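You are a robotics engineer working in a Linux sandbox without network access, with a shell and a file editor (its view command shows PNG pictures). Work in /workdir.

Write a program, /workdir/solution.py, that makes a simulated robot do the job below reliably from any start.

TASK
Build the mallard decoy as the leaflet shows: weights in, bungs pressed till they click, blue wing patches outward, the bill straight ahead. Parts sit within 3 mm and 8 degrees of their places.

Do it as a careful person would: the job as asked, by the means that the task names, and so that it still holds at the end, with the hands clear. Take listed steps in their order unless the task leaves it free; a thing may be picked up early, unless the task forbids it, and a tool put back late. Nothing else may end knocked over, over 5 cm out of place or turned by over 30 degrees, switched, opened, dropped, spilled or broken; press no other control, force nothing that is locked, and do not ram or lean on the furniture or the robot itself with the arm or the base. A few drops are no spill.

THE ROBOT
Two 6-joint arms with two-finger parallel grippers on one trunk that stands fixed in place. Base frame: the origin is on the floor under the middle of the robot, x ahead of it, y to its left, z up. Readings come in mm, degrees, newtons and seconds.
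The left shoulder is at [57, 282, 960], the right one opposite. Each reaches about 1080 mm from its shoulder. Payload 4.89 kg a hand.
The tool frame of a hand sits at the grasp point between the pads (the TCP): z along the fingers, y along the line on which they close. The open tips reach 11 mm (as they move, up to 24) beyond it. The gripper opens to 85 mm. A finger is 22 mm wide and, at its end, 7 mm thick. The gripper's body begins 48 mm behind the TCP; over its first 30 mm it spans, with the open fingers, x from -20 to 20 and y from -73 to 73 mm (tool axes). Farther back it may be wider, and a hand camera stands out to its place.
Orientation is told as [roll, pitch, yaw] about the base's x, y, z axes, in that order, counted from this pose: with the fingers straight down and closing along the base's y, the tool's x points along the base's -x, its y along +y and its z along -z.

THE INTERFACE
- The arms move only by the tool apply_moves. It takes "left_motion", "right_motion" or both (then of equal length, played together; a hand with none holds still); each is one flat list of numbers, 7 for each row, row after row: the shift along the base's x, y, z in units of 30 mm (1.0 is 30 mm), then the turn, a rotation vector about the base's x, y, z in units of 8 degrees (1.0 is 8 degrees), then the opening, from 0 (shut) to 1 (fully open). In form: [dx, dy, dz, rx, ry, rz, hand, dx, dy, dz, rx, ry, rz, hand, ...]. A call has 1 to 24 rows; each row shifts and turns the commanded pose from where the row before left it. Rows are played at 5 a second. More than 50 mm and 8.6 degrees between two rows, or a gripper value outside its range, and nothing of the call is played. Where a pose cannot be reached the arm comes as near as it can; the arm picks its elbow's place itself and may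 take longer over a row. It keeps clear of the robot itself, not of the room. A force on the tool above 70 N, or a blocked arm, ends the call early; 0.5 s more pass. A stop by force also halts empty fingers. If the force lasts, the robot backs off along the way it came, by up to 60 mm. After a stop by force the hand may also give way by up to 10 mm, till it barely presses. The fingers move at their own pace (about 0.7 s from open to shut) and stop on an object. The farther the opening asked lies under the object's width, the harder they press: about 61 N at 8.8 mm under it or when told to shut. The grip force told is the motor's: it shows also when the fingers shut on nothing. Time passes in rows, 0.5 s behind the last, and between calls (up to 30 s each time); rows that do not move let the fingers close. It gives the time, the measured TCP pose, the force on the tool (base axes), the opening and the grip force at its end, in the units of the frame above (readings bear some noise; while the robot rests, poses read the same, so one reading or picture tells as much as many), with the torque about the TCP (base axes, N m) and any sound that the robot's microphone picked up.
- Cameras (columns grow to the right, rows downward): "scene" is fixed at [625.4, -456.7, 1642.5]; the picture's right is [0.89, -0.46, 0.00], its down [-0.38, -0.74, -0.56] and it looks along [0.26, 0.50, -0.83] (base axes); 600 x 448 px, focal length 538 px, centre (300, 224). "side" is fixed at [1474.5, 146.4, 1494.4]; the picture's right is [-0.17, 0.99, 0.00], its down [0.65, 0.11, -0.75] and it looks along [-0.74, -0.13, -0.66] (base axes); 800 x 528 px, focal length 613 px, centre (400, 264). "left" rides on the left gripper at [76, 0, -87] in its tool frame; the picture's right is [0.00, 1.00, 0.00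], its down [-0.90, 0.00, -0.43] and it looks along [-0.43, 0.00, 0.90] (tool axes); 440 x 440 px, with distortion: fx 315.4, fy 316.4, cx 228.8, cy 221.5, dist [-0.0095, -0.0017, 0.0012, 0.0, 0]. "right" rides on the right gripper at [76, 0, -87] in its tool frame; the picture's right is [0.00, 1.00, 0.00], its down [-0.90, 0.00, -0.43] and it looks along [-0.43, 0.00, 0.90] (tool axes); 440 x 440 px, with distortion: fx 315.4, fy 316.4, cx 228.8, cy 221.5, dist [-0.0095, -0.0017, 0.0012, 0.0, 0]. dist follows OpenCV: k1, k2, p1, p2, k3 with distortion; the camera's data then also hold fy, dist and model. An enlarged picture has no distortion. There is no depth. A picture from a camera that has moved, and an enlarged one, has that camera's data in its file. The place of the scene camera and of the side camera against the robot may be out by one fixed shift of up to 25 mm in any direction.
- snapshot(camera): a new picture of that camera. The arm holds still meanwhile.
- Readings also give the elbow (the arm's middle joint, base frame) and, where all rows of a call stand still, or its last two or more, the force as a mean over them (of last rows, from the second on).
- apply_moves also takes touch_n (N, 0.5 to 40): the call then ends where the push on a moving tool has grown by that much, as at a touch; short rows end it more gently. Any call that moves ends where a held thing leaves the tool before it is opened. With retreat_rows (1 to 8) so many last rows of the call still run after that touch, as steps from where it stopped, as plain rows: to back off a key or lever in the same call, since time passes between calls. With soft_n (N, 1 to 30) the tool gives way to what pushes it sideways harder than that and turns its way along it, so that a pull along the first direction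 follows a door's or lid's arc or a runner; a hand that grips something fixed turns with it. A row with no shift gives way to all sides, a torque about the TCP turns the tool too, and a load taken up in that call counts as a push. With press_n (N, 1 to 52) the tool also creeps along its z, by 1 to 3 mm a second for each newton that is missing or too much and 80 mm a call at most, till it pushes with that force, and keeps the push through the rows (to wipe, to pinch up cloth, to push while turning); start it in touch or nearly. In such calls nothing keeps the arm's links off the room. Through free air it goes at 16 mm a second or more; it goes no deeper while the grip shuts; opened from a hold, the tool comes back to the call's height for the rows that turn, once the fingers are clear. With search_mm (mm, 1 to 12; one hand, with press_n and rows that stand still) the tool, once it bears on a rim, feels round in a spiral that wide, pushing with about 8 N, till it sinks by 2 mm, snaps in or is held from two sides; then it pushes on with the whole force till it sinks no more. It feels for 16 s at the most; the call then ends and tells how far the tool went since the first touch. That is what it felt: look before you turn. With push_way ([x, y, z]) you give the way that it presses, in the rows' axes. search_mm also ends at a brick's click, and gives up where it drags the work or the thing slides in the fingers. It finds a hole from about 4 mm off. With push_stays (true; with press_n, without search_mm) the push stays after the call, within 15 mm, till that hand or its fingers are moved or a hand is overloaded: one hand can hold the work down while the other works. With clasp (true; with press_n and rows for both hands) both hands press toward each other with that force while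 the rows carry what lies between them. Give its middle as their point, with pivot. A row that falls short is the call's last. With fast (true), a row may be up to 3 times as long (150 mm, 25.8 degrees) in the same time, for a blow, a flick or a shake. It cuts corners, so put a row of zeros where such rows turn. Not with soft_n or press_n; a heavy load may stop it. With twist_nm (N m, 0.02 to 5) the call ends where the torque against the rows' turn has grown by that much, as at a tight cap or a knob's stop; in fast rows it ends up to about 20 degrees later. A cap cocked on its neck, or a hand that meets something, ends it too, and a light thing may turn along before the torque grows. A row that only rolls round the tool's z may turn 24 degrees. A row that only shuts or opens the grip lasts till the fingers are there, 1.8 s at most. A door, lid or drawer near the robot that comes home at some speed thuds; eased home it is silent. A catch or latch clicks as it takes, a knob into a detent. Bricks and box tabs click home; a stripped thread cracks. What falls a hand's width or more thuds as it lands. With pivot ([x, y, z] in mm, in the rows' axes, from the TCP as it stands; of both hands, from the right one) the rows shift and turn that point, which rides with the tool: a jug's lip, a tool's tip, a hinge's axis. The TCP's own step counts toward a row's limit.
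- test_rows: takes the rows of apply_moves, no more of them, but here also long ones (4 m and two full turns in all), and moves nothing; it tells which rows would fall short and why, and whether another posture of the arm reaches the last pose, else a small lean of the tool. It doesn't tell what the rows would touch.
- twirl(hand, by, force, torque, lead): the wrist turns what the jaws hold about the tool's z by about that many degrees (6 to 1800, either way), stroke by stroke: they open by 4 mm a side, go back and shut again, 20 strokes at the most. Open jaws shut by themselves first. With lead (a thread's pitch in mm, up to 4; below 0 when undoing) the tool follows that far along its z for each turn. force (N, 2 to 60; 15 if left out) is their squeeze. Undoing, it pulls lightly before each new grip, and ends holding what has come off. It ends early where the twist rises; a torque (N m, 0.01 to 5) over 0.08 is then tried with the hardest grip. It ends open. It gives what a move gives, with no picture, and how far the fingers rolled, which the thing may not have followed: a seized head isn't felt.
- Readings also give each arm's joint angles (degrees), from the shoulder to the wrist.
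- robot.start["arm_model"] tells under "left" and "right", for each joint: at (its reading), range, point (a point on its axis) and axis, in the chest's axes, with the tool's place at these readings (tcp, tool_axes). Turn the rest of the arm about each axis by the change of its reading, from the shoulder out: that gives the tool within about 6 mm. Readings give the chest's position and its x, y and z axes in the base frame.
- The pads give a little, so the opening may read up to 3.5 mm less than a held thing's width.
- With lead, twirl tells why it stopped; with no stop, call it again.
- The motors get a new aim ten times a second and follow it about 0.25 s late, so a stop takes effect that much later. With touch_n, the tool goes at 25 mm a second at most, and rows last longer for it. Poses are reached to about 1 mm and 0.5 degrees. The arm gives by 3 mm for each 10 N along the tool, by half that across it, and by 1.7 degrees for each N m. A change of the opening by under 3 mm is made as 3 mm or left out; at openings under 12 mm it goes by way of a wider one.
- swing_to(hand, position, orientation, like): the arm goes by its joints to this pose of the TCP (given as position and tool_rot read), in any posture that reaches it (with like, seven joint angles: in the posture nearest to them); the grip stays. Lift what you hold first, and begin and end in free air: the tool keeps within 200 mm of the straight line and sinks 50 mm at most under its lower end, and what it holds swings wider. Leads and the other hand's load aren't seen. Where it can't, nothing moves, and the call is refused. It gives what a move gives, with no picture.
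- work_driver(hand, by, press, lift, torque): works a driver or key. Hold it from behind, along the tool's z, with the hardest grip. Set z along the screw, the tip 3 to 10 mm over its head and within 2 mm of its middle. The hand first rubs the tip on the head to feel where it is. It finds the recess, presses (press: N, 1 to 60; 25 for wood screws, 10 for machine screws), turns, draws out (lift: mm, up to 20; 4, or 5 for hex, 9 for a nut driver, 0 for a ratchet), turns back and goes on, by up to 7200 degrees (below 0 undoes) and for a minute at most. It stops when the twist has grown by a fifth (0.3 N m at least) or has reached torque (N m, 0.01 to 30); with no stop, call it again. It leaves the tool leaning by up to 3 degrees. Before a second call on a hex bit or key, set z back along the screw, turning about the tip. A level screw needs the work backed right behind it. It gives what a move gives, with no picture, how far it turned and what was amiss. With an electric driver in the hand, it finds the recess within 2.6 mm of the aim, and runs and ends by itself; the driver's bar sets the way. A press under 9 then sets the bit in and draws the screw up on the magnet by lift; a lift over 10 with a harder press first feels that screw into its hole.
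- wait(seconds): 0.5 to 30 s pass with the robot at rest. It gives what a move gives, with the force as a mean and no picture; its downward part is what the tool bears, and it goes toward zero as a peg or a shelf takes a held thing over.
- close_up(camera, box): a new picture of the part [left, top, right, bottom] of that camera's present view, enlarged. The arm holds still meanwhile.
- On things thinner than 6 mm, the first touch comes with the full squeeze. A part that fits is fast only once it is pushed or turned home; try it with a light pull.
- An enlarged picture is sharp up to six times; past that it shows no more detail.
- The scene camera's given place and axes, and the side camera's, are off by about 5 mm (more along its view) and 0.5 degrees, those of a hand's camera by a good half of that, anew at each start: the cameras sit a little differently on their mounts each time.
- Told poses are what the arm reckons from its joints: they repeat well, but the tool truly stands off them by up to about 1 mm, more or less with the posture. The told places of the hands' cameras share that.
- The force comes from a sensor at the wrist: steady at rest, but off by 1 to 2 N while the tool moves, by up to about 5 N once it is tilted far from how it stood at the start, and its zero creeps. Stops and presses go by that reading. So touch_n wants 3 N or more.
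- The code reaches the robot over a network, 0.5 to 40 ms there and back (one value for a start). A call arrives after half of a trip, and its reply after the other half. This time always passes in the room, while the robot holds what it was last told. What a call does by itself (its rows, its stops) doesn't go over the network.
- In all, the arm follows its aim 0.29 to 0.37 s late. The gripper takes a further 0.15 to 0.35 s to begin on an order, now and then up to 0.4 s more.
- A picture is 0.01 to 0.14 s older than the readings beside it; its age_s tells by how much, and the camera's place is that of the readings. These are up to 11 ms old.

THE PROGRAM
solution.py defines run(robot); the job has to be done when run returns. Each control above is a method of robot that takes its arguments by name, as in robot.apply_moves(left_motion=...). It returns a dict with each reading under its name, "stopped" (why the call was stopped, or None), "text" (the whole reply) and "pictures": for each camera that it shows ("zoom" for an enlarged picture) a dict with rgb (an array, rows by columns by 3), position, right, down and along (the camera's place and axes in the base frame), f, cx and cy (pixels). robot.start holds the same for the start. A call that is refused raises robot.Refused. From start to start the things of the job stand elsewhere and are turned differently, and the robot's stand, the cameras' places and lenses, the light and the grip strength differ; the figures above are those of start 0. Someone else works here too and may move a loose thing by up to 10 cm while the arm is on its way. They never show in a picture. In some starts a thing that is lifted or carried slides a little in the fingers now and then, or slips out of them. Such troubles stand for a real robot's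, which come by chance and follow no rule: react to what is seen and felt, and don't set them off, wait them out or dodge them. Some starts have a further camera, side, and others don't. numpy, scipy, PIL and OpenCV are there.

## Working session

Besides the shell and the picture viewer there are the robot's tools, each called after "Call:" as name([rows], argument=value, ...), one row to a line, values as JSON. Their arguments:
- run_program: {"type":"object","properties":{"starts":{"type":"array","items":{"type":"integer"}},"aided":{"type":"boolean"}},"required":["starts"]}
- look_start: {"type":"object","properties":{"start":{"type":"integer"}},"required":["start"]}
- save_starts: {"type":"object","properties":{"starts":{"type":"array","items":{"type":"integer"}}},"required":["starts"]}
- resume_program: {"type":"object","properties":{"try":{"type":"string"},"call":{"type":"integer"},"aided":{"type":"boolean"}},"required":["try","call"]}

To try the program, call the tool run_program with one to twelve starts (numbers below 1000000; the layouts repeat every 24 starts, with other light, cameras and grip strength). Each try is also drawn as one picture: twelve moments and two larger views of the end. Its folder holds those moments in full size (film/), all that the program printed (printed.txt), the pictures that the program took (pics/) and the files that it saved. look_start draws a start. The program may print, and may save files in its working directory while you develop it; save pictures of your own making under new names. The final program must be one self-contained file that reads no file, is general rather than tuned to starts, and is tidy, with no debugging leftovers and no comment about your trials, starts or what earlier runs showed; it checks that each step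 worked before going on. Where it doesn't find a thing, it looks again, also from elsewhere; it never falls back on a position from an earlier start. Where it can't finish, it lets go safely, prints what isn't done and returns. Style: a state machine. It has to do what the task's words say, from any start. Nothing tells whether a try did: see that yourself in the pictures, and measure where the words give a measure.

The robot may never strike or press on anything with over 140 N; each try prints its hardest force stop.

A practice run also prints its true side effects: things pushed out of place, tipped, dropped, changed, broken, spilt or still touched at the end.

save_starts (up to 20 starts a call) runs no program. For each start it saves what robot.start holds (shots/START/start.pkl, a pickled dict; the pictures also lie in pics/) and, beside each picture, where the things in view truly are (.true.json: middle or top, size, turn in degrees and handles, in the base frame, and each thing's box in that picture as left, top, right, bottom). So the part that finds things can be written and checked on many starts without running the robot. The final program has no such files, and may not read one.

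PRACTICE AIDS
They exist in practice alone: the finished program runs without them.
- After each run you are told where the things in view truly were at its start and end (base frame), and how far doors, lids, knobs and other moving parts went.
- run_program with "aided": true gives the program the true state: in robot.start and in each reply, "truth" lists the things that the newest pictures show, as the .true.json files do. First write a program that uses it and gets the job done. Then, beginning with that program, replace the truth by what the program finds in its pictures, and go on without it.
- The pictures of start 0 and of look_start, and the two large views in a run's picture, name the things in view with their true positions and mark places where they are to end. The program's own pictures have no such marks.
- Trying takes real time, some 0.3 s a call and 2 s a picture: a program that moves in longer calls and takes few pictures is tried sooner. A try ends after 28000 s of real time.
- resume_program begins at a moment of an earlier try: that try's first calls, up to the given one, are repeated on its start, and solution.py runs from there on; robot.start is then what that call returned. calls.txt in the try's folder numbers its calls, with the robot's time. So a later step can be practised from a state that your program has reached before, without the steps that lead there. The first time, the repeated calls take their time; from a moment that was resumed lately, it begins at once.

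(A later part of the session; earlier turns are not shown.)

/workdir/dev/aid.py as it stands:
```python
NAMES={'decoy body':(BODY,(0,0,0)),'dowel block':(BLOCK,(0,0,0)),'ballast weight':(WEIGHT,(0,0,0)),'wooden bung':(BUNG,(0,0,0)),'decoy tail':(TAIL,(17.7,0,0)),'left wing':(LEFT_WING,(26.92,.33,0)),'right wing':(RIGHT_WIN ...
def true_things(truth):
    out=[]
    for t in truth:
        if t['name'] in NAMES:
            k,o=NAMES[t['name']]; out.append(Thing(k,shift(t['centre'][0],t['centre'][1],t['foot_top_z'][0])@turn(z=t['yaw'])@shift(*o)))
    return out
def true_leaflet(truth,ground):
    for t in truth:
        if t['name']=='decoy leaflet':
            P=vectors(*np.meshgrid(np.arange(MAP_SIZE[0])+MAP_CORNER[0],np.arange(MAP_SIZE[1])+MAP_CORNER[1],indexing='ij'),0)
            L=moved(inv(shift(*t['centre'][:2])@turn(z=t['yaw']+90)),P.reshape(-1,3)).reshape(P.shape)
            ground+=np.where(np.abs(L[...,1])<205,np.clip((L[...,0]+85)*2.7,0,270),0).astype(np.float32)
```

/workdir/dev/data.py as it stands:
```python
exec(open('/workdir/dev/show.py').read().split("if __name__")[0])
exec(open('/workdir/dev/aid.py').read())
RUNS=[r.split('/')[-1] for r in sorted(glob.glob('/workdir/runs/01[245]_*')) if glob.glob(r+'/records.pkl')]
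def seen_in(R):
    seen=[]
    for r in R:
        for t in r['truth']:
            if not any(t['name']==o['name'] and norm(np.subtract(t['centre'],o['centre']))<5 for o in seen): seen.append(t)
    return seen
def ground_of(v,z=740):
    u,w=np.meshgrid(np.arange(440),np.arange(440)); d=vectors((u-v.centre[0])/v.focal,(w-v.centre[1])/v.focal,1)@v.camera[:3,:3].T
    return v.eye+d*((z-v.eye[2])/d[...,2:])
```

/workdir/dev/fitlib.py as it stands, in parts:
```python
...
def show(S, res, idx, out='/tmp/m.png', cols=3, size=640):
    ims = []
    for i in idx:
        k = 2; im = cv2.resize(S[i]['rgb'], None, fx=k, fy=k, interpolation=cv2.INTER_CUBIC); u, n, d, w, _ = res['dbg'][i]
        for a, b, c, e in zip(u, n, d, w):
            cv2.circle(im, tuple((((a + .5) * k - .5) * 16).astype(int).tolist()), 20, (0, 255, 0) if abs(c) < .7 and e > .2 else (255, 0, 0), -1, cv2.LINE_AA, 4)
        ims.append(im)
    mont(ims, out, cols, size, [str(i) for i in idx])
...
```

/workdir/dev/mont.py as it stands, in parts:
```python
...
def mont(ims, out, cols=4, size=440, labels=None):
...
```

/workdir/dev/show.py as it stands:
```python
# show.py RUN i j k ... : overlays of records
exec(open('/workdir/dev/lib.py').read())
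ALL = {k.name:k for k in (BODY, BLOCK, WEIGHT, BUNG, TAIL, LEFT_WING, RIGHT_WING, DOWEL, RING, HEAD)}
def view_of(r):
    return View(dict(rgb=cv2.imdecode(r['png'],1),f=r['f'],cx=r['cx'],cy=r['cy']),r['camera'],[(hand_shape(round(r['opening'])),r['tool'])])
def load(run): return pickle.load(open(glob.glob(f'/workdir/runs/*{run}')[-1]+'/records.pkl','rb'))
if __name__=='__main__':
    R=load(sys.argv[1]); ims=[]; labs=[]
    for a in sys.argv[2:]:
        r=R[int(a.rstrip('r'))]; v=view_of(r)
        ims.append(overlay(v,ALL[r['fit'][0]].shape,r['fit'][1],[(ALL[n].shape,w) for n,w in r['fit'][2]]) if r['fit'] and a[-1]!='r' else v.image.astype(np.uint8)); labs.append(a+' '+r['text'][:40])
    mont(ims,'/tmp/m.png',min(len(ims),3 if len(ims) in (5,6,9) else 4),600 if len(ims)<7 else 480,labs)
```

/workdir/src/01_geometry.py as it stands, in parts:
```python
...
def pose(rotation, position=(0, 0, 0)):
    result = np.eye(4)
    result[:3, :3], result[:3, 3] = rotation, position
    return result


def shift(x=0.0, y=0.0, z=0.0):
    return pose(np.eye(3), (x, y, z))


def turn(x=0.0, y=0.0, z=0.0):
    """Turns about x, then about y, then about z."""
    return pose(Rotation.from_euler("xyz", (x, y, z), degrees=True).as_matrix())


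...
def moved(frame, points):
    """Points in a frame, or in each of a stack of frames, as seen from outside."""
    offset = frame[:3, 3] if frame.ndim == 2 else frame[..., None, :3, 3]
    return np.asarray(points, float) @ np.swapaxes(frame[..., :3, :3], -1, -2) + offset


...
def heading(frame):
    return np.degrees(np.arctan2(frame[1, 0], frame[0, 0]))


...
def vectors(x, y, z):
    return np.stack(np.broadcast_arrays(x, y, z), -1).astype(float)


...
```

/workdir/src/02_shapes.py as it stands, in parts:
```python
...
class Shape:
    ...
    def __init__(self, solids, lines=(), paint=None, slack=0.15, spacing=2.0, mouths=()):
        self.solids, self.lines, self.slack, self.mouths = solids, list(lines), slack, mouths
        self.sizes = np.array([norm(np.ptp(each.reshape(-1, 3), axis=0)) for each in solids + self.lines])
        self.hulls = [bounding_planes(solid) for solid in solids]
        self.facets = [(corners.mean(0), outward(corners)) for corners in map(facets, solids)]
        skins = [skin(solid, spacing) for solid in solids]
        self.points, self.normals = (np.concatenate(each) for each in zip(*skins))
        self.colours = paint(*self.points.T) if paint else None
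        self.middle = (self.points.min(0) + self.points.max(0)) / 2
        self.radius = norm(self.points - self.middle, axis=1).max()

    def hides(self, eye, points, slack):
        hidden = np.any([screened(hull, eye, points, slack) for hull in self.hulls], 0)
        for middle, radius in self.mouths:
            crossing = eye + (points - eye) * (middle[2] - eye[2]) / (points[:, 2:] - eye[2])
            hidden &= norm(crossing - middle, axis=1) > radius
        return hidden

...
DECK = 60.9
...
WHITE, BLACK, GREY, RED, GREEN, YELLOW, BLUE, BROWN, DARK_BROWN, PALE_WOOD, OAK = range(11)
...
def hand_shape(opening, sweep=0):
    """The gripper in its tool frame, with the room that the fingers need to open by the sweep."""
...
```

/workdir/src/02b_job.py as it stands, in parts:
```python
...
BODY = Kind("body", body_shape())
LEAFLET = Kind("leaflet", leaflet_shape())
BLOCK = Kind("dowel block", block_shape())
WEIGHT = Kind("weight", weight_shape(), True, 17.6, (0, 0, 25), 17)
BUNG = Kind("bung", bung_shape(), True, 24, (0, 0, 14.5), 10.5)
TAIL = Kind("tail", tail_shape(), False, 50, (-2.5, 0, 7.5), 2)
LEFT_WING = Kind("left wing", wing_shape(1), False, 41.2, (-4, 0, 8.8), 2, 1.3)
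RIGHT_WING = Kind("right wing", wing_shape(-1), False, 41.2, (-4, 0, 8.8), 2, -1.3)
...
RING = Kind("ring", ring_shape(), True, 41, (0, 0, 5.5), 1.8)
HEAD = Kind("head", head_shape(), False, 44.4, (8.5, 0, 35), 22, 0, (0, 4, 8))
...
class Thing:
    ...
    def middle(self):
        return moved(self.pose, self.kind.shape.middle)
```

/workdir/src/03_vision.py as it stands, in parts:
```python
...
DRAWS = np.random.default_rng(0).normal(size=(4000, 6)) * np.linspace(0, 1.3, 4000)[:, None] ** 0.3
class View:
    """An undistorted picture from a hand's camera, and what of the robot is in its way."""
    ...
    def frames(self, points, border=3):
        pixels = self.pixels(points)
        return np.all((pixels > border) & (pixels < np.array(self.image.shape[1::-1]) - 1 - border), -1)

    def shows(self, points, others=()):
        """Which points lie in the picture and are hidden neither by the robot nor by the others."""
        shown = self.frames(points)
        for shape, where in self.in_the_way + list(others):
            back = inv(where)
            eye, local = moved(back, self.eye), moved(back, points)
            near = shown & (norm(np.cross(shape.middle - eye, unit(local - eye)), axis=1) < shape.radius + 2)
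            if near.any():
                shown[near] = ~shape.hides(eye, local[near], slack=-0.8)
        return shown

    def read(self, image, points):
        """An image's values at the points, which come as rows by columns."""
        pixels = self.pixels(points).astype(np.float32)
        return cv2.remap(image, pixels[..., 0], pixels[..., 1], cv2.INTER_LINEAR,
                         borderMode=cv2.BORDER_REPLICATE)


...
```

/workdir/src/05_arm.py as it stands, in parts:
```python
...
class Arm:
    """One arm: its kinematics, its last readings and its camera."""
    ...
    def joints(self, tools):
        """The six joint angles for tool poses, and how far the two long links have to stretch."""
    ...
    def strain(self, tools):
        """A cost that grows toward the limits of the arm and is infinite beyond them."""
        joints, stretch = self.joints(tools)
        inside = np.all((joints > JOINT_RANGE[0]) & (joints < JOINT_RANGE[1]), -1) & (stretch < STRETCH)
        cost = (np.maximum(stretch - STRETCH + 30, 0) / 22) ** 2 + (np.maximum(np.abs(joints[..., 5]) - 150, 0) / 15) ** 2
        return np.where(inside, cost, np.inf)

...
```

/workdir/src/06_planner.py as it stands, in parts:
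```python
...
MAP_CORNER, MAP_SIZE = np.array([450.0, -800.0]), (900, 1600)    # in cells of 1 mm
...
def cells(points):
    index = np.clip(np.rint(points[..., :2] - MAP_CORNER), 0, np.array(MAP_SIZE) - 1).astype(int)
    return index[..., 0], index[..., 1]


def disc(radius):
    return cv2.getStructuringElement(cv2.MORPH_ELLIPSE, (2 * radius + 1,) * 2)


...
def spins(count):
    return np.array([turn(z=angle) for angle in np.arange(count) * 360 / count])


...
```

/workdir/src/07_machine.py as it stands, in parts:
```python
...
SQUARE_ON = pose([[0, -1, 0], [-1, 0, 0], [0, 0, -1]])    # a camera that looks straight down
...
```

View /tmp/m.png

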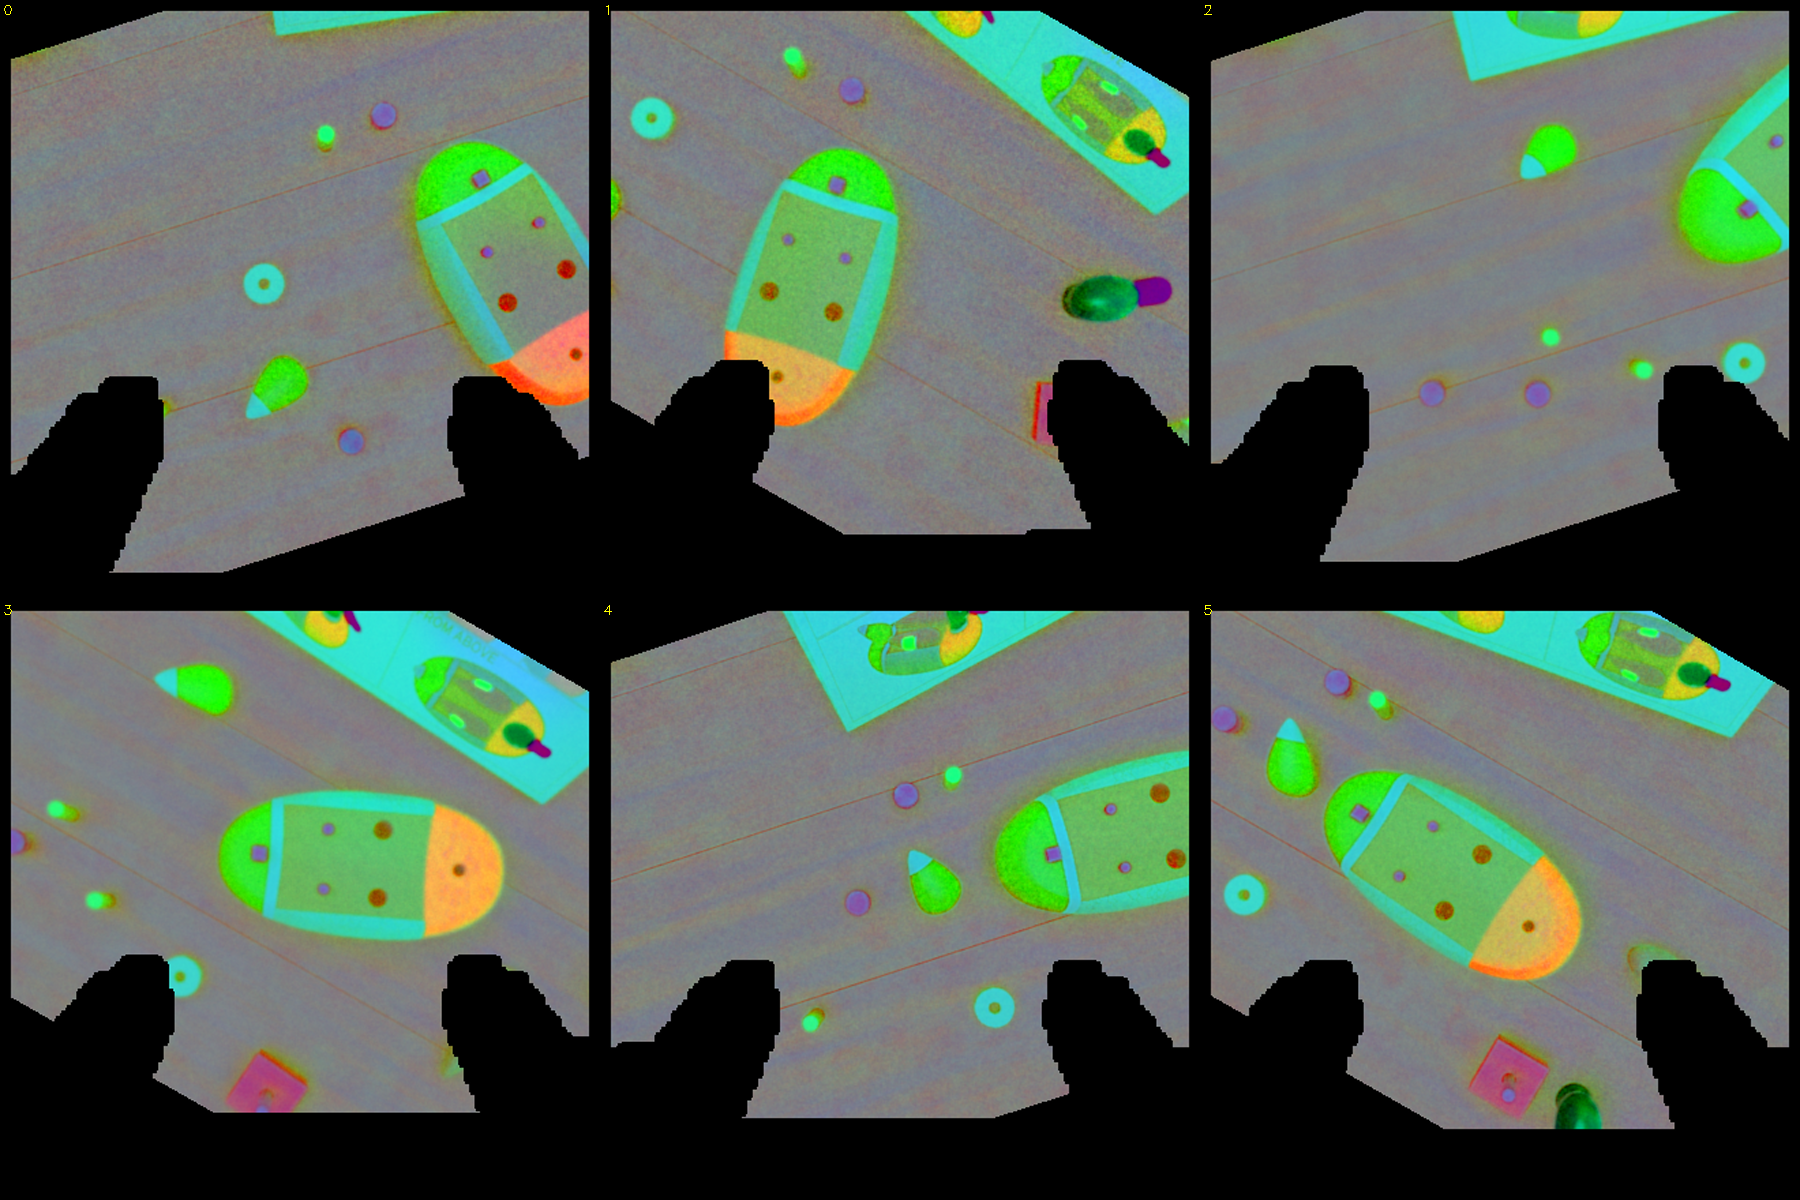

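```bash
cd /workdir; cat > src/04_finder.py <<'EOF'


# ---------------------------------------------------------------------------------- finding
# A tone is the logarithm of red over green, of blue over green and of brightness, less the table's.

TONE_AXES = np.float32([[1, 0, 1 / 3], [-1, -1, 1 / 3], [0, 1, 1 / 3]])
TONES = {  # the mean and the spread where the surface faces up, then where it faces aside
    WHITE: [((-0.15, 0.17, 0.46), (0.035, 0.035, 0.18)), ((-0.13, 0.15, 0.15), (0.045, 0.05, 0.35))],
    BLACK: [((-0.17, 0.22, -0.77), (0.045, 0.05, 0.22)), ((-0.12, 0.17, -1.0), (0.08, 0.09, 0.25))],
    GREY: [((-0.16, 0.24, -0.15), (0.05, 0.06, 0.2)), ((-0.08, 0.14, -0.68), (0.07, 0.09, 0.24))],
    RED: [((0.23, 0.09, -0.36), (0.07, 0.045, 0.18)), ((0.27, 0.05, -0.61), (0.09, 0.08, 0.2))],
    GREEN: [((-0.6, 0.02, -0.47), (0.15, 0.08, 0.22)), ((-0.5, -0.06, -0.72), (0.2, 0.09, 0.24))],
    YELLOW: [((-0.02, -0.53, 0.07), (0.04, 0.17, 0.14)), ((0, -0.47, -0.15), (0.05, 0.17, 0.25))],
    BLUE: [((-0.32, 0.82, -0.28), (0.14, 0.24, 0.18)), ((-0.32, 0.82, -0.45), (0.15, 0.25, 0.25))],
    BROWN: [((-0.05, 0.06, -0.06), (0.025, 0.025, 0.14)), ((-0.035, 0.05, -0.35), (0.035, 0.04, 0.22))],
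    DARK_BROWN: [((-0.055, 0.11, -0.2), (0.028, 0.03, 0.14)), ((-0.05, 0.1, -0.5), (0.06, 0.07, 0.35))],
    PALE_WOOD: [((-0.015, -0.055, 0.28), (0.028, 0.03, 0.13)), ((0.02, -0.08, -0.2), (0.035, 0.04, 0.25))],
    OAK: [((0.077, -0.1, -0.02), (0.025, 0.035, 0.12)), ((0.11, -0.135, -0.7), (0.05, 0.07, 0.22))]}
BARE_TABLE, SHADOW = ((0, 0, 0), (0.013, 0.013, 0.06)), ((0.003, 0.003, -0.25), (0.022, 0.025, 0.3))
WORKSPACE = np.array([(605, -640), (1230, 640)])
CHANCE = np.random.default_rng(1)


class Sight:
    """The tones of a view, and how well the table and the known things account for them."""

    def __init__(self, view, table, known=()):
        self.view, size = view, view.image.shape[1::-1]
        coarse = np.stack(np.meshgrid(*(np.arange(1.5, length, 4) for length in size)), -1)
        ground = view.at_height(coarse, table)
        inside = np.all((ground[..., :2] > WORKSPACE[0]) & (ground[..., :2] < WORKSPACE[1]), -1)
        shown = view.shows(ground.reshape(-1, 3), border=0).reshape(inside.shape)
        usable = cv2.erode(shown.astype(np.uint8), disc(1)) & inside
        self.usable = cv2.resize(usable, size, interpolation=cv2.INTER_NEAREST) > 0
        self.usable[[0, -1]] = self.usable[:, [0, -1]] = False
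        self.depth = np.full(self.usable.shape, 9999, np.float32)
        marks = [self.cover(thing) for thing in known]
        tone = np.log(view.image + 12) @ TONE_AXES
        small = cv2.resize(tone, usable.shape[::-1], interpolation=cv2.INTER_AREA)
        bare = (self.usable & (self.depth > 9000))[2::4, 2::4]
        base = np.median(small[bare] if bare.any() else small[0], 0) + 0 * small
        for blur, spread in ((20, (0.03, 0.03, 0.4)), (12, (0.02, 0.02, 0.22)), (7, (0.018, 0.018, 0.14))):
            weight = np.float32(bare * np.exp(-0.5 * np.sum(((small - base) / spread) ** 2, -1)))
            base += (cv2.GaussianBlur((small - base) * weight[..., None], (0, 0), blur)
                     / (cv2.GaussianBlur(weight, (0, 0), blur)[..., None] + 0.03))
        self.tone = tone - cv2.resize(base, size)
        self.explained = np.maximum(np.maximum(self.likelihood(*BARE_TABLE), self.likelihood(*SHADOW) - 1.5), -1)
        for masks in marks:
            self.explain(masks)

    def likelihood(self, mean, spread):
        off = (self.tone - np.float32(mean)) / np.float32(spread)
        return np.square(off) @ np.float32([-0.5] * 3) - np.float32(np.log(15.75 * np.prod(spread)))

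    def cover(self, thing):
        """Notes what a thing hides; returns where each of its colours may show."""
        view, shape, points = self.view, thing.kind.shape, thing.points()
        facing = np.sum((shape.normals @ thing.pose[:3, :3].T) * (view.eye - points), 1) > 0
        shown = facing & view.frames(points, 0)
        columns, rows = np.rint(view.pixels(points[shown])).astype(int).T
        gap = int(0.7 * shape.spacing * view.focal / norm(thing.middle() - view.eye)) + 1
        depth = np.full_like(self.depth, 9999)
        np.minimum.at(depth, (rows, columns), np.float32((points[shown] - view.eye) @ view.camera[:3, 2]))
        self.depth = np.minimum(self.depth, cv2.erode(depth, disc(gap)))
        masks = {}
        for colour in np.unique(shape.colours[shown]):
            mask, own = np.zeros(depth.shape, np.uint8), shape.colours[shown] == colour
            mask[rows[own], columns[own]] = 1
            masks[colour] = cv2.dilate(mask, disc(gap + 2)) > 0
        return dict.fromkeys(TONES, depth_mask(masks)) if False else masks

    def explain(self, masks):
        for colour, mask in masks.items():
            for tone in TONES[colour]:
                self.explained[mask] = np.maximum(self.explained, self.likelihood(*tone) + 0.5)[mask]

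    def gains(self, colours):
        """For each colour, lit and shaded: how much better it would account for each pixel."""
        return np.array([np.clip((self.likelihood(*tone) - self.explained) / 2.5, -1, 1) * self.usable
                         for colour in colours for tone in TONES[colour]])


@lru_cache(maxsize=None)
def tumbles(kind):
    """Orientations that a fallen part may have, the likelier the lower it lies; some are upright."""
    points = kind.shape.points[::5] - kind.shape.points.mean(0)
    rotations = Rotation.random(20000, 1).as_matrix()
    odds = np.exp(np.min(np.float32(rotations[:, 2]) @ np.float32(points.T), 1) / kind.shape.radius * 8).astype(float)
    return np.r_[rotations[CHANCE.choice(len(odds), 3000, p=odds / odds.sum())], spins(720)[:, :3, :3]]


class Search:
    """Looks for the pose in which a kind of thing accounts best for the tones of some sights."""

    def __init__(self, kind, sights, heights, table):
        self.kind, self.sights, self.heights, self.table = kind, sights, heights, table
        shape = kind.shape
        picks = CHANCE.permutation(len(shape.points))[:1500]
        picks = picks[~shape.encloses(shape.points[picks] + 0.3 * shape.normals[picks], -0.2)][:900]
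        self.points, self.normals = np.float32(shape.points[picks]), np.float32(shape.normals[picks])
        colours, self.colours = np.unique(shape.colours[picks], return_inverse=True)
        self.gains = [sight.gains(colours) for sight in sights]

    def scores(self, poses, count):
        """For each pose: the area that it accounts for, and the area that it would cover."""
        points, normals = self.points[:count], self.normals[:count]
        layers = 2 * self.colours[:count] + (np.float32(poses[:, 2, :3]) @ normals.T < 0.6)
        scores, areas = np.zeros((2, len(poses)))
        middles = poses[:, :3, :3] @ self.kind.shape.middle + poses[:, :3, 3]
        for sight, gains in zip(self.sights, self.gains):
            view, (height, width) = sight.view, sight.depth.shape
            near = view.frames(middles, -self.kind.shape.radius * view.focal / norm(middles[0] - view.eye))
            local = np.float32(inv(view.camera) @ poses[near])
            x, y, z = (local[:, axis, :3] @ points.T + local[:, axis, 3:] for axis in range(3))
            z = np.maximum(z, 50)
            facing = -np.einsum("nji,nj->ni", local[:, :3, :3], local[:, :3, 3]) @ normals.T - np.sum(points * normals, 1)
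            columns = np.clip(x / z * view.focal + np.float32(view.centre[0] + 0.5), 0, width - 1).astype(np.int32)
            rows = np.clip(y / z * view.focal + np.float32(view.centre[1] + 0.5), 0, height - 1).astype(np.int32)
            pixels = rows * width + columns
            area = np.maximum(facing, 0) / (z * z * z) * sight.usable.take(pixels)
            gain = gains.take(layers[near] * (height * width) + pixels) * (z < sight.depth.take(pixels) + 6)
            scores[near] += np.sum(area * gain, 1)
            areas[near] += area.sum(1)
        scale = self.kind.shape.spacing ** 2 * len(self.kind.shape.points) / len(points) * 1e5
        return scores * scale, areas * scale

    def seeds(self, rotations, count):
        """Poses that put a point of the thing on a pixel of that point's colour."""
        poses = []
        for layer in range(self.colours.max() + 1):
            own = self.points[self.colours == layer]
            odds = [cv2.blur(np.maximum(gains[2 * layer], gains[2 * layer + 1]), (3, 3)) for gains in self.gains]
            odds = np.maximum(odds, 0).astype(float) ** 3 + 1e-9
            draws = CHANCE.choice(odds.size, count // (self.colours.max() + 1), p=odds.ravel() / odds.sum())
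            sights, rows, columns = np.unravel_index(draws, odds.shape)
            for index, sight in enumerate(self.sights):
                pixels = np.c_[columns, rows][sights == index]
                turned = CHANCE.choice(rotations, len(pixels))
                anchors = np.einsum("nij,nj->ni", turned, CHANCE.choice(own, len(pixels)))
                rise = anchors[:, 2] - np.min(turned[:, 2] @ self.points.T, 1)
                spots = sight.view.at_height(pixels, self.table + rise)
                raised = sight.view.at_height(pixels, self.table + DECK + rise)
                on_deck = (self.heights[cells(raised)] > self.table + DECK - 5) & (CHANCE.random(len(pixels)) < 0.8)
                made = np.tile(np.eye(4), (len(pixels), 1, 1))
                made[:, :3, :3], made[:, :3, 3] = turned, np.where(on_deck[:, None], raised, spots) - anchors
                poses.append(made)
        return np.concatenate(poses)

    def rested(self, poses):
        """The poses, lowered where they hover and raised where they cut the table."""
        points = moved(poses, self.points[:300])
        gap = np.min(points[..., 2] - self.heights[cells(points)], 1)
        poses[:, 2, 3] -= np.minimum(np.maximum(gap - 1, 0), points[..., 2].min(1) - self.table - 0.2)
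        return poses

    def climb(self, poses, freedom, size):
        """Improves the poses by ever smaller random steps, and returns the best."""
        shape = self.kind.shape
        for count in np.geomspace(120, 900, 13).astype(int):
            tries = max(25, 250 // len(poses))
            steps = CHANCE.choice(DRAWS, (len(poses), tries)) * freedom * size * np.repeat([shape.radius / 5, 18], 3)
            steps[:, 0] = 0
            spin = Rotation.from_rotvec(steps[..., 3:].reshape(-1, 3), degrees=True).as_matrix()
            brood = np.repeat(poses, tries, 0)
            middles = brood[:, :3, :3] @ shape.middle + brood[:, :3, 3]
            brood[:, :3, :3] = spin @ brood[:, :3, :3]
            brood[:, :3, 3] = middles + steps[..., :3].reshape(-1, 3) - brood[:, :3, :3] @ shape.middle
            brood = self.rested(brood) if freedom[3] else brood
            scores = self.scores(brood, count)[0].reshape(-1, tries)
            order = np.argsort(-scores.max(1))[:max(2, int(len(poses) * 0.75))]
            poses, size = brood[order * tries + scores[order].argmax(1)], size * 0.76
        return self.rated(poses[0])

    def rated(self, where):
        (score,), (area,) = self.scores(where[None], 900)
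        return Find(Thing(self.kind, where), score, score / (area + 0.15 * self.kind.shape.radius ** 2))

    def anywhere(self, freedom):
        fallen = bool(freedom[3])
        poses = self.seeds(tumbles(self.kind) if fallen else spins(360)[:, :3, :3], 6000 if fallen else 2500)
        if not fallen:
            poses[:, 2, 3] = self.table
        return self.climb(poses[np.argsort(-self.scores(poses, 120)[0])[:50 if fallen else 20]], freedom, 1.0)


@dataclass
class Find:
    thing: Thing
    score: float
    quality: float


STANDING, ANY_HEIGHT, FALLEN = (1, 1, 0, 0, 0, 1), (1, 1, 1, 0, 0, 1), (1, 1, 1, 1, 1, 1)
EOF
python3 - <<'EOF'
p='/workdir/src/04_finder.py'; s=open(p).read()
s=s.replace("return dict.fromkeys(TONES, depth_mask(masks)) if False else masks","return masks")
open(p,'w').write(s)
p='/workdir/src/03_vision.py'; s=open(p).read()
s=s.replace('''    def shows(self, points, others=()):
        """Which points lie in the picture and are hidden neither by the robot nor by the others."""
        shown = self.frames(points)''','''    def at_height(self, pixels, height):
        """The points at this height that the pixels show."""
        rays = vectors(*np.moveaxis((pixels - self.centre) / self.focal, -1, 0), 1) @ self.camera[:3, :3].T
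        return self.eye + rays * ((height - self.eye[2]) / np.minimum(rays[..., 2], -0.05))[..., None]

    def shows(self, points, others=(), border=3):
        """Which points lie in the picture and are hidden neither by the robot nor by the others."""
        shown = self.frames(points, border)''')
open(p,'w').write(s)
p='/workdir/src/02_shapes.py'; s=open(p).read()
s=s.replace('''        self.solids, self.lines, self.slack, self.mouths = solids, list(lines), slack, mouths
''','''        self.solids, self.lines, self.mouths = solids, list(lines), mouths
        self.slack, self.spacing = slack, spacing
''')
s=s.replace('''    def hides(self, eye, points, slack):''','''    def encloses(self, points, margin):
        return np.any([np.max(points @ hull[:, :3].T + hull[:, 3], -1) < margin for hull in self.hulls], 0)

    def hides(self, eye, points, slack):''')
open(p,'w').write(s)
EOF
cat > /tmp/t1.py <<'EOF'
exec(open('/workdir/dev/data.py').read())
for run in RUNS[int(sys.argv[1])::2]:
    R=load(run); S=[r for r in R if r['text'].startswith('survey')][:6]
    seen=seen_in(S); T=true_things(seen); V=[view_of(r) for r in S]
    t=[t for t in seen if 'leaf' in t['name']][0]; T.append(Thing(LEAFLET,shift(*t['centre'][:2],740)@turn(z=t['yaw']+90)))
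    t0=time.time(); sights=[Sight(v,740) for v in V]; H=np.full(MAP_SIZE,740,np.float32); out=[f'{run} {time.time()-t0:.1f}s']
    for k in (BODY,LEAFLET,BLOCK,HEAD,TAIL,RING,LEFT_WING,RIGHT_WING,WEIGHT,WEIGHT,BUNG,BUNG):
        t0=time.time(); f=Search(k,sights,H,740).anywhere(ANY_HEIGHT if k is BODY else STANDING)
        tt=min([t for t in T if t.kind is k],key=lambda t:norm(t.middle()-f.thing.middle()))
        a=(heading(f.thing.pose)-heading(tt.pose)+180)%360-180; a=0 if k.is_round else (a+45)%90-45 if k is BLOCK else a
        out.append(f'{k.name[:5]} q{f.quality:.2f} d{norm(tt.middle()-f.thing.middle()):.1f} a{a:.0f}'+(f' z{f.thing.pose[2,3]-740:.1f} {time.time()-t0:.1f}s' if k is BODY else ''))
        for s in sights: s.explain(s.cover(f.thing))
    print(' | '.join(out),flush=True)
EOF
export OMP_NUM_THREADS=1; time (python3 /tmp/t1.py 0 > /tmp/o0 2>&1 & python3 /tmp/t1.py 1 > /tmp/o1 2>&1; wait); cat /tmp/o0 /tmp/o1
```

```text
012_start14 0.3s | body q0.86 d0.8 a-0 z-0.7 0.7s | leafl q0.45 d13.4 a-178 | dowel q0.87 d1.5 a-1 | head q0.81 d0.6 a-1 | tail q0.87 d0.6 a-0 | ring q0.83 d0.6 a0 | left  q0.54 d151.0 a-67 | right q0.55 d145.9 a-114 | weigh q0.77 d1.3 a0 | weigh q0.57 d1.4 a0 | bung q0.95 d1.3 a0 | bung q0.92 d1.3 a0
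012_start5 0.2s | body q0.86 d3.3 a1 z-1.9 0.6s | leafl q0.71 d13.8 a-1 | dowel q0.82 d1.3 a0 | head q0.79 d1.1 a-1 | tail q0.90 d1.5 a1 | ring q0.88 d1.9 a0 | left  q0.51 d202.0 a-121 | right q0.63 d201.5 a-64 | weigh q0.83 d1.6 a0 | weigh q0.64 d2.0 a0 | bung q0.96 d2.3 a0 | bung q0.96 d1.8 a0
014_start0 0.3s | body q0.83 d1.6 a-1 z-1.3 0.6s | leafl q0.64 d3.2 a-180 | dowel q0.86 d0.6 a-1 | head q0.82 d1.1 a-0 | tail q0.84 d1.4 a2 | ring q0.81 d0.8 a0 | left  q0.56 d175.2 a146 | right q0.47 d172.4 a32 | weigh q0.59 d0.5 a0 | weigh q0.62 d0.6 a0 | bung q0.90 d0.2 a0 | bung q0.58 d1.5 a0
014_start2 0.3s | body q0.84 d1.4 a-1 z0.5 0.6s | leafl q0.65 d12.0 a-175 | dowel q0.82 d1.1 a1 | head q0.85 d1.0 a-1 | tail q0.90 d1.1 a-1 | ring q0.88 d1.2 a0 | left  q0.79 d1.2 a-0 | right q0.75 d1.3 a-1 | weigh q0.73 d0.8 a0 | weigh q0.66 d1.8 a0 | bung q0.92 d1.4 a0 | bung q0.96 d1.2 a0
015_start30 0.2s | body q0.84 d1.6 a-1 z-1.4 0.5s | leafl q0.58 d6.0 a178 | dowel q0.85 d1.4 a1 | head q0.78 d1.5 a0 | tail q0.76 d1.6 a-3 | ring q0.67 d1.4 a0 | left  q0.74 d1.8 a-1 | right q0.73 d1.4 a0 | weigh q0.60 d2.1 a0 | weigh q0.71 d0.5 a0 | bung q0.58 d1.6 a0 | bung q0.29 d2.1 a0
015_start32 0.3s | body q0.87 d1.9 a0 z-0.6 0.6s | leafl q0.60 d26.5 a5 | dowel q0.85 d1.4 a1 | head q0.83 d0.9 a1 | tail q0.90 d1.3 a0 | ring q0.88 d1.9 a0 | left  q0.61 d161.5 a-13 | right q0.65 d174.0 a-169 | weigh q0.78 d1.2 a0 | weigh q0.89 d0.8 a0 | bung q0.93 d1.2 a0 | bung q0.92 d1.4 a0
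015_start35 0.3s | body q0.90 d1.0 a1 z0.3 0.6s | leafl q0.69 d10.8 a2 | dowel q0.83 d1.4 a-1 | head q0.78 d1.8 a2 | tail q0.87 d0.4 a-0 | ring q0.84 d0.3 a0 | left  q0.53 d221.3 a123 | right q0.63 d219.1 a59 | weigh q0.81 d0.6 a0 | weigh q0.72 d0.9 a0 | bung q0.94 d0.9 a0 | bung q0.91 d1.7 a0
015_start37 0.2s | body q0.85 d1.3 a-1 z-1.1 0.5s | leafl q0.53 d22.2 a-180 | dowel q0.85 d0.8 a-1 | head q0.82 d0.3 a1 | tail q0.87 d1.7 a1 | ring q0.87 d0.9 a0 | left  q0.56 d0.5 a-0 | right q0.62 d2.4 a-2 | weigh q0.70 d0.8 a0 | weigh q0.71 d0.5 a0 | bung q0.94 d0.2 a0 | bung q0.93 d1.3 a0
015_start40 0.3s | body q0.86 d1.7 a-1 z-1.0 0.7s | leafl q0.70 d10.6 a2 | dowel q0.86 d2.1 a1 | head q0.75 d0.9 a-1 | tail q0.89 d1.0 a-1 | ring q0.89 d0.3 a0 | left  q0.83 d3.4 a-2 | right q0.76 d3.2 a2 | weigh q0.81 d0.8 a0 | weigh q0.72 d0.8 a0 | bung q0.95 d0.5 a0 | bung q0.92 d1.3 a0
015_start42 0.3s | body q0.86 d3.1 a-1 z-2.5 0.6s | leafl q0.66 d5.1 a-2 | dowel q0.82 d0.6 a-1 | head q0.80 d2.1 a-1 | tail q0.90 d2.1 a-1 | ring q0.81 d1.5 a0 | left  q0.79 d3.3 a0 | right q0.77 d2.2 a-3 | weigh q0.74 d1.5 a0 | weigh q0.78 d0.6 a0 | bung q0.93 d1.2 a0 | bung q0.93 d1.6 a0
012_start4 0.3s | body q0.88 d1.1 a1 z0.4 0.7s | leafl q0.66 d12.8 a-180 | dowel q0.84 d1.4 a-1 | head q0.83 d1.3 a1 | tail q0.89 d0.7 a0 | ring q0.90 d0.9 a0 | left  q0.51 d162.5 a164 | right q0.62 d165.3 a18 | weigh q0.80 d0.5 a0 | weigh q0.75 d0.7 a0 | bung q0.96 d0.7 a0 | bung q0.90 d2.7 a0
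012_start9 0.2s | body q0.86 d5.1 a0 z-3.4 0.5s | leafl q0.78 d3.6 a-2 | dowel q0.84 d3.5 a-2 | head q0.68 d2.2 a-1 | tail q0.89 d1.2 a1 | ring q0.82 d0.5 a0 | left  q0.79 d5.2 a-1 | right q0.74 d4.8 a-3 | weigh q0.77 d1.3 a0 | weigh q0.54 d2.5 a0 | bung q0.88 d1.4 a0 | bung q0.86 d1.0 a0
014_start1 0.3s | body q0.86 d2.5 a-0 z2.5 0.6s | leafl q0.74 d3.1 a178 | dowel q0.86 d1.1 a1 | head q0.79 d1.0 a-1 | tail q0.86 d0.6 a-0 | ring q0.82 d1.3 a0 | left  q0.57 d1.8 a0 | right q0.80 d2.4 a-0 | weigh q0.66 d0.2 a0 | weigh q0.56 d0.8 a0 | bung q0.95 d0.6 a0 | bung q0.96 d1.4 a0
014_start3 0.3s | body q0.84 d1.6 a-0 z-1.3 0.6s | leafl q0.67 d7.0 a-180 | dowel q0.83 d1.4 a-0 | head q0.76 d2.3 a-2 | tail q0.88 d2.7 a-1 | ring q0.90 d2.8 a0 | left  q0.58 d186.0 a-23 | right q0.51 d188.6 a22 | weigh q0.74 d1.4 a0 | weigh q0.64 d2.3 a0 | bung q0.95 d1.7 a0 | bung q0.95 d2.3 a0
015_start31 0.3s | body q0.88 d2.1 a-0 z0.2 0.5s | leafl q0.67 d15.4 a-180 | dowel q0.78 d1.0 a-1 | head q0.82 d1.4 a1 | tail q0.93 d1.1 a-2 | ring q0.82 d0.9 a0 | left  q0.84 d1.2 a0 | right q0.75 d1.8 a-2 | weigh q0.69 d1.5 a0 | weigh q0.78 d2.4 a0 | bung q0.94 d1.7 a0 | bung q0.94 d1.2 a0
015_start34 0.3s | body q0.87 d2.3 a-0 z-2.2 0.6s | leafl q0.42 d17.1 a-174 | dowel q0.80 d1.9 a-1 | head q0.82 d0.9 a-1 | tail q0.88 d0.4 a-0 | ring q0.78 d1.3 a0 | left  q0.67 d143.9 a53 | right q0.67 d152.9 a124 | weigh q0.80 d0.4 a0 | weigh q0.68 d0.6 a0 | bung q0.91 d1.7 a0 | bung q0.90 d0.4 a0
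015_start36 0.3s | body q0.90 d1.0 a0 z0.0 0.7s | leafl q0.69 d10.8 a1 | dowel q0.83 d0.8 a1 | head q0.85 d1.2 a-0 | tail q0.86 d1.6 a1 | ring q0.86 d1.6 a0 | left  q0.67 d2.2 a-0 | right q0.75 d0.8 a-3 | weigh q0.58 d0.8 a0 | weigh q0.61 d2.5 a0 | bung q0.95 d1.0 a0 | bung q0.92 d0.9 a0
015_start39 0.2s | body q0.86 d1.0 a-1 z0.7 0.6s | leafl q0.53 d56.6 a-179 | dowel q0.83 d0.8 a1 | head q0.84 d0.3 a-0 | tail q0.91 d1.1 a1 | ring q0.74 d697.6 a0 | left  q0.61 d229.6 a106 | right q0.45 d235.4 a-113 | weigh q0.77 d0.6 a0 | weigh q0.16 d1.6 a0 | bung q0.97 d1.0 a0 | bung q0.94 d0.4 a0
015_start41 0.3s | body q0.88 d1.8 a-1 z0.6 0.7s | leafl q0.68 d4.6 a11 | dowel q0.81 d3.4 a-0 | head q0.80 d3.4 a1 | tail q0.91 d0.4 a1 | ring q0.61 d385.9 a0 | left  q0.54 d251.6 a-23 | right q0.59 d258.6 a-154 | weigh q0.72 d2.2 a0 | weigh q0.79 d2.0 a0 | bung q0.96 d2.5 a0 | bung q0.89 d2.5 a0
015_start43 0.3s | body q0.87 d4.7 a-0 z-3.9 0.6s | leafl q0.49 d23.3 a4 | dowel q0.84 d0.5 a-0 | head q0.79 d1.1 a-0 | tail q0.85 d0.5 a0 | ring q0.88 d0.6 a0 | left  q0.72 d2.4 a-2 | right q0.58 d1.5 a-0 | weigh q0.69 d1.9 a0 | weigh q0.63 d1.7 a0 | bung q0.94 d0.8 a0 | bung q0.94 d1.4 a0
real	0m45.981s
user	1m26.946s
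sys	0m2.449s
```

```bash
cd /workdir; cat > /tmp/cov.py <<'EOF'
exec(open('/workdir/dev/data.py').read())
class Rb: start=pickle.load(open('/workdir/shots/0/start.pkl','rb'))
Rb.start.setdefault('stopped',None); Rb.start.setdefault('text','')
arms=[Arm(Rb,'left'),Arm(Rb,'right')]
r=load('015_start31')[0]; print(r['f'],r['cx'],r['cy'])
G=vectors(*np.meshgrid(np.arange(1250,590,-5),np.arange(700,-701,-5),indexing='ij'),750)
def cov(st):
    n=np.zeros(G.shape[:2])
    for arm in arms:
        for x,y,z,spin,lean in st:
            cam=shift(x,arm.side*y,z)@turn(z=arm.side*spin)@turn(y=-lean)@SQUARE_ON; tool=cam@inv(arm.mount)
            v=View(dict(rgb=np.zeros((440,440,3)),f=r['f'],cx=r['cx'],cy=r['cy']),cam,[(hand_shape(85),tool)])
            m=cv2.erode(v.shows(G.reshape(-1,3)).reshape(G.shape[:2]).astype(np.uint8),disc(2)); n+=m
            if arm.side>0: print((x,y,z,spin,lean),arm.strain(tool).round(2),arm.joints(tool))
    core=(G[...,0]>620)&(G[...,0]<1110)&(np.abs(G[...,1])<520); print([round((n[core]==k).mean(),3) for k in range(5)])
    im=np.array([(255,0,0),(255,200,0),(0,160,0),(0,220,120),(0,255,255),(200,255,255),(255,255,255),(255,255,255),(255,255,255)],np.uint8)[n.astype(int)]; im[~core]//=2; return im
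ims=[cov([(860,400,1190,-8,0),(860,230,1190,-18,0),(860,60,1190,-30,0)]),
 cov([(770,440,1190,0,0),(900,330,1190,-12,0),(770,180,1190,-15,0),(900,70,1190,-30,0)]),
 cov([(740,400,1190,0,0),(910,370,1190,-10,0),(910,110,1190,-25,0),(740,130,1190,-10,0)]),
 cov([(740,330,1190,0,0),(910,370,1190,-10,0),(910,110,1190,-25,0),(740,110,1190,-10,0)])]
mont(ims,'/tmp/m.png',2,700)
EOF
OMP_NUM_THREADS=1 python3 /tmp/cov.py
```

```text
311.6 228.7 222.2
(860, 400, 1190, -8, 0) 0.67 (array([-11.52,  24.92,  78.27, 127.38,  81.73, 162.25]), np.float64(634.0664313065162))
(860, 230, 1190, -18, 0) 0.97 (array([  1.2 ,  27.94,  73.84, 126.3 ,  82.85, 164.75]), np.float64(653.4854487845593))
(860, 60, 1190, -30, 0) 0.92 (array([ 12.77,  36.05,  61.  , 121.52,  82.68, 164.36]), np.float64(704.1591386634216))
[np.float64(0.005), np.float64(0.181), np.float64(0.346), np.float64(0.133), np.float64(0.312)]
(770, 440, 1190, 0, 0) 1.13 (array([-15.48,  12.84,  94.85, 132.36,  83.41, 165.96]), np.float64(553.2549030679503))
(900, 330, 1190, -12, 0) 0.84 (array([ -5.89,  31.18,  68.8 , 124.38,  82.41, 163.76]), np.float64(674.36195162971))
(770, 180, 1190, -15, 0) inf (array([  6.88,  18.16,  88.07, 131.49,  86.52, 172.67]), np.float64(587.8141033053648))
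(900, 70, 1190, -30, 0) 0.76 (array([ 11.38,  41.47,  51.84, 117.62,  82.1 , 163.09]), np.float64(734.9427200947058))
[np.float64(0.002), np.float64(0.092), np.float64(0.201), np.float64(0.299), np.float64(0.165)]
(740, 400, 1190, 0, 0) 1.61 (array([-12.14,   8.9 ,  99.72, 133.6 ,  84.81, 169.01]), np.float64(527.3102292145509))
(910, 370, 1190, -10, 0) 0.76 (array([ -8.66,  32.17,  67.22, 123.69,  82.09, 163.05]), np.float64(680.6778227152447))
(910, 110, 1190, -25, 0) 1.08 (array([  9.14,  40.49,  53.59, 118.72,  83.25, 165.61]), np.float64(729.415367322188))
(740, 130, 1190, -10, 0) inf (array([  13.26,   17.36,   89.19,  131.99,   91.4 , -177.06]), np.float64(582.257070751024))
[np.float64(0.001), np.float64(0.115), np.float64(0.235), np.float64(0.247), np.float64(0.247)]
(740, 330, 1190, 0, 0) inf (array([ -4.67,   9.91,  98.62, 133.94,  87.99, 175.78]), np.float64(533.2244932046724))
(910, 370, 1190, -10, 0) 0.76 (array([ -8.66,  32.17,  67.22, 123.69,  82.09, 163.05]), np.float64(680.6778227152447))
(910, 110, 1190, -25, 0) 1.08 (array([  9.14,  40.49,  53.59, 118.72,  83.25, 165.61]), np.float64(729.415367322188))
(740, 110, 1190, -10, 0) inf (array([  15.12,   18.55,   87.57,  131.51,   92.2 , -175.37]), np.float64(590.2692921430508))
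[np.float64(0.011), np.float64(0.091), np.float64(0.267), np.float64(0.213), np.float64(0.199)]
```

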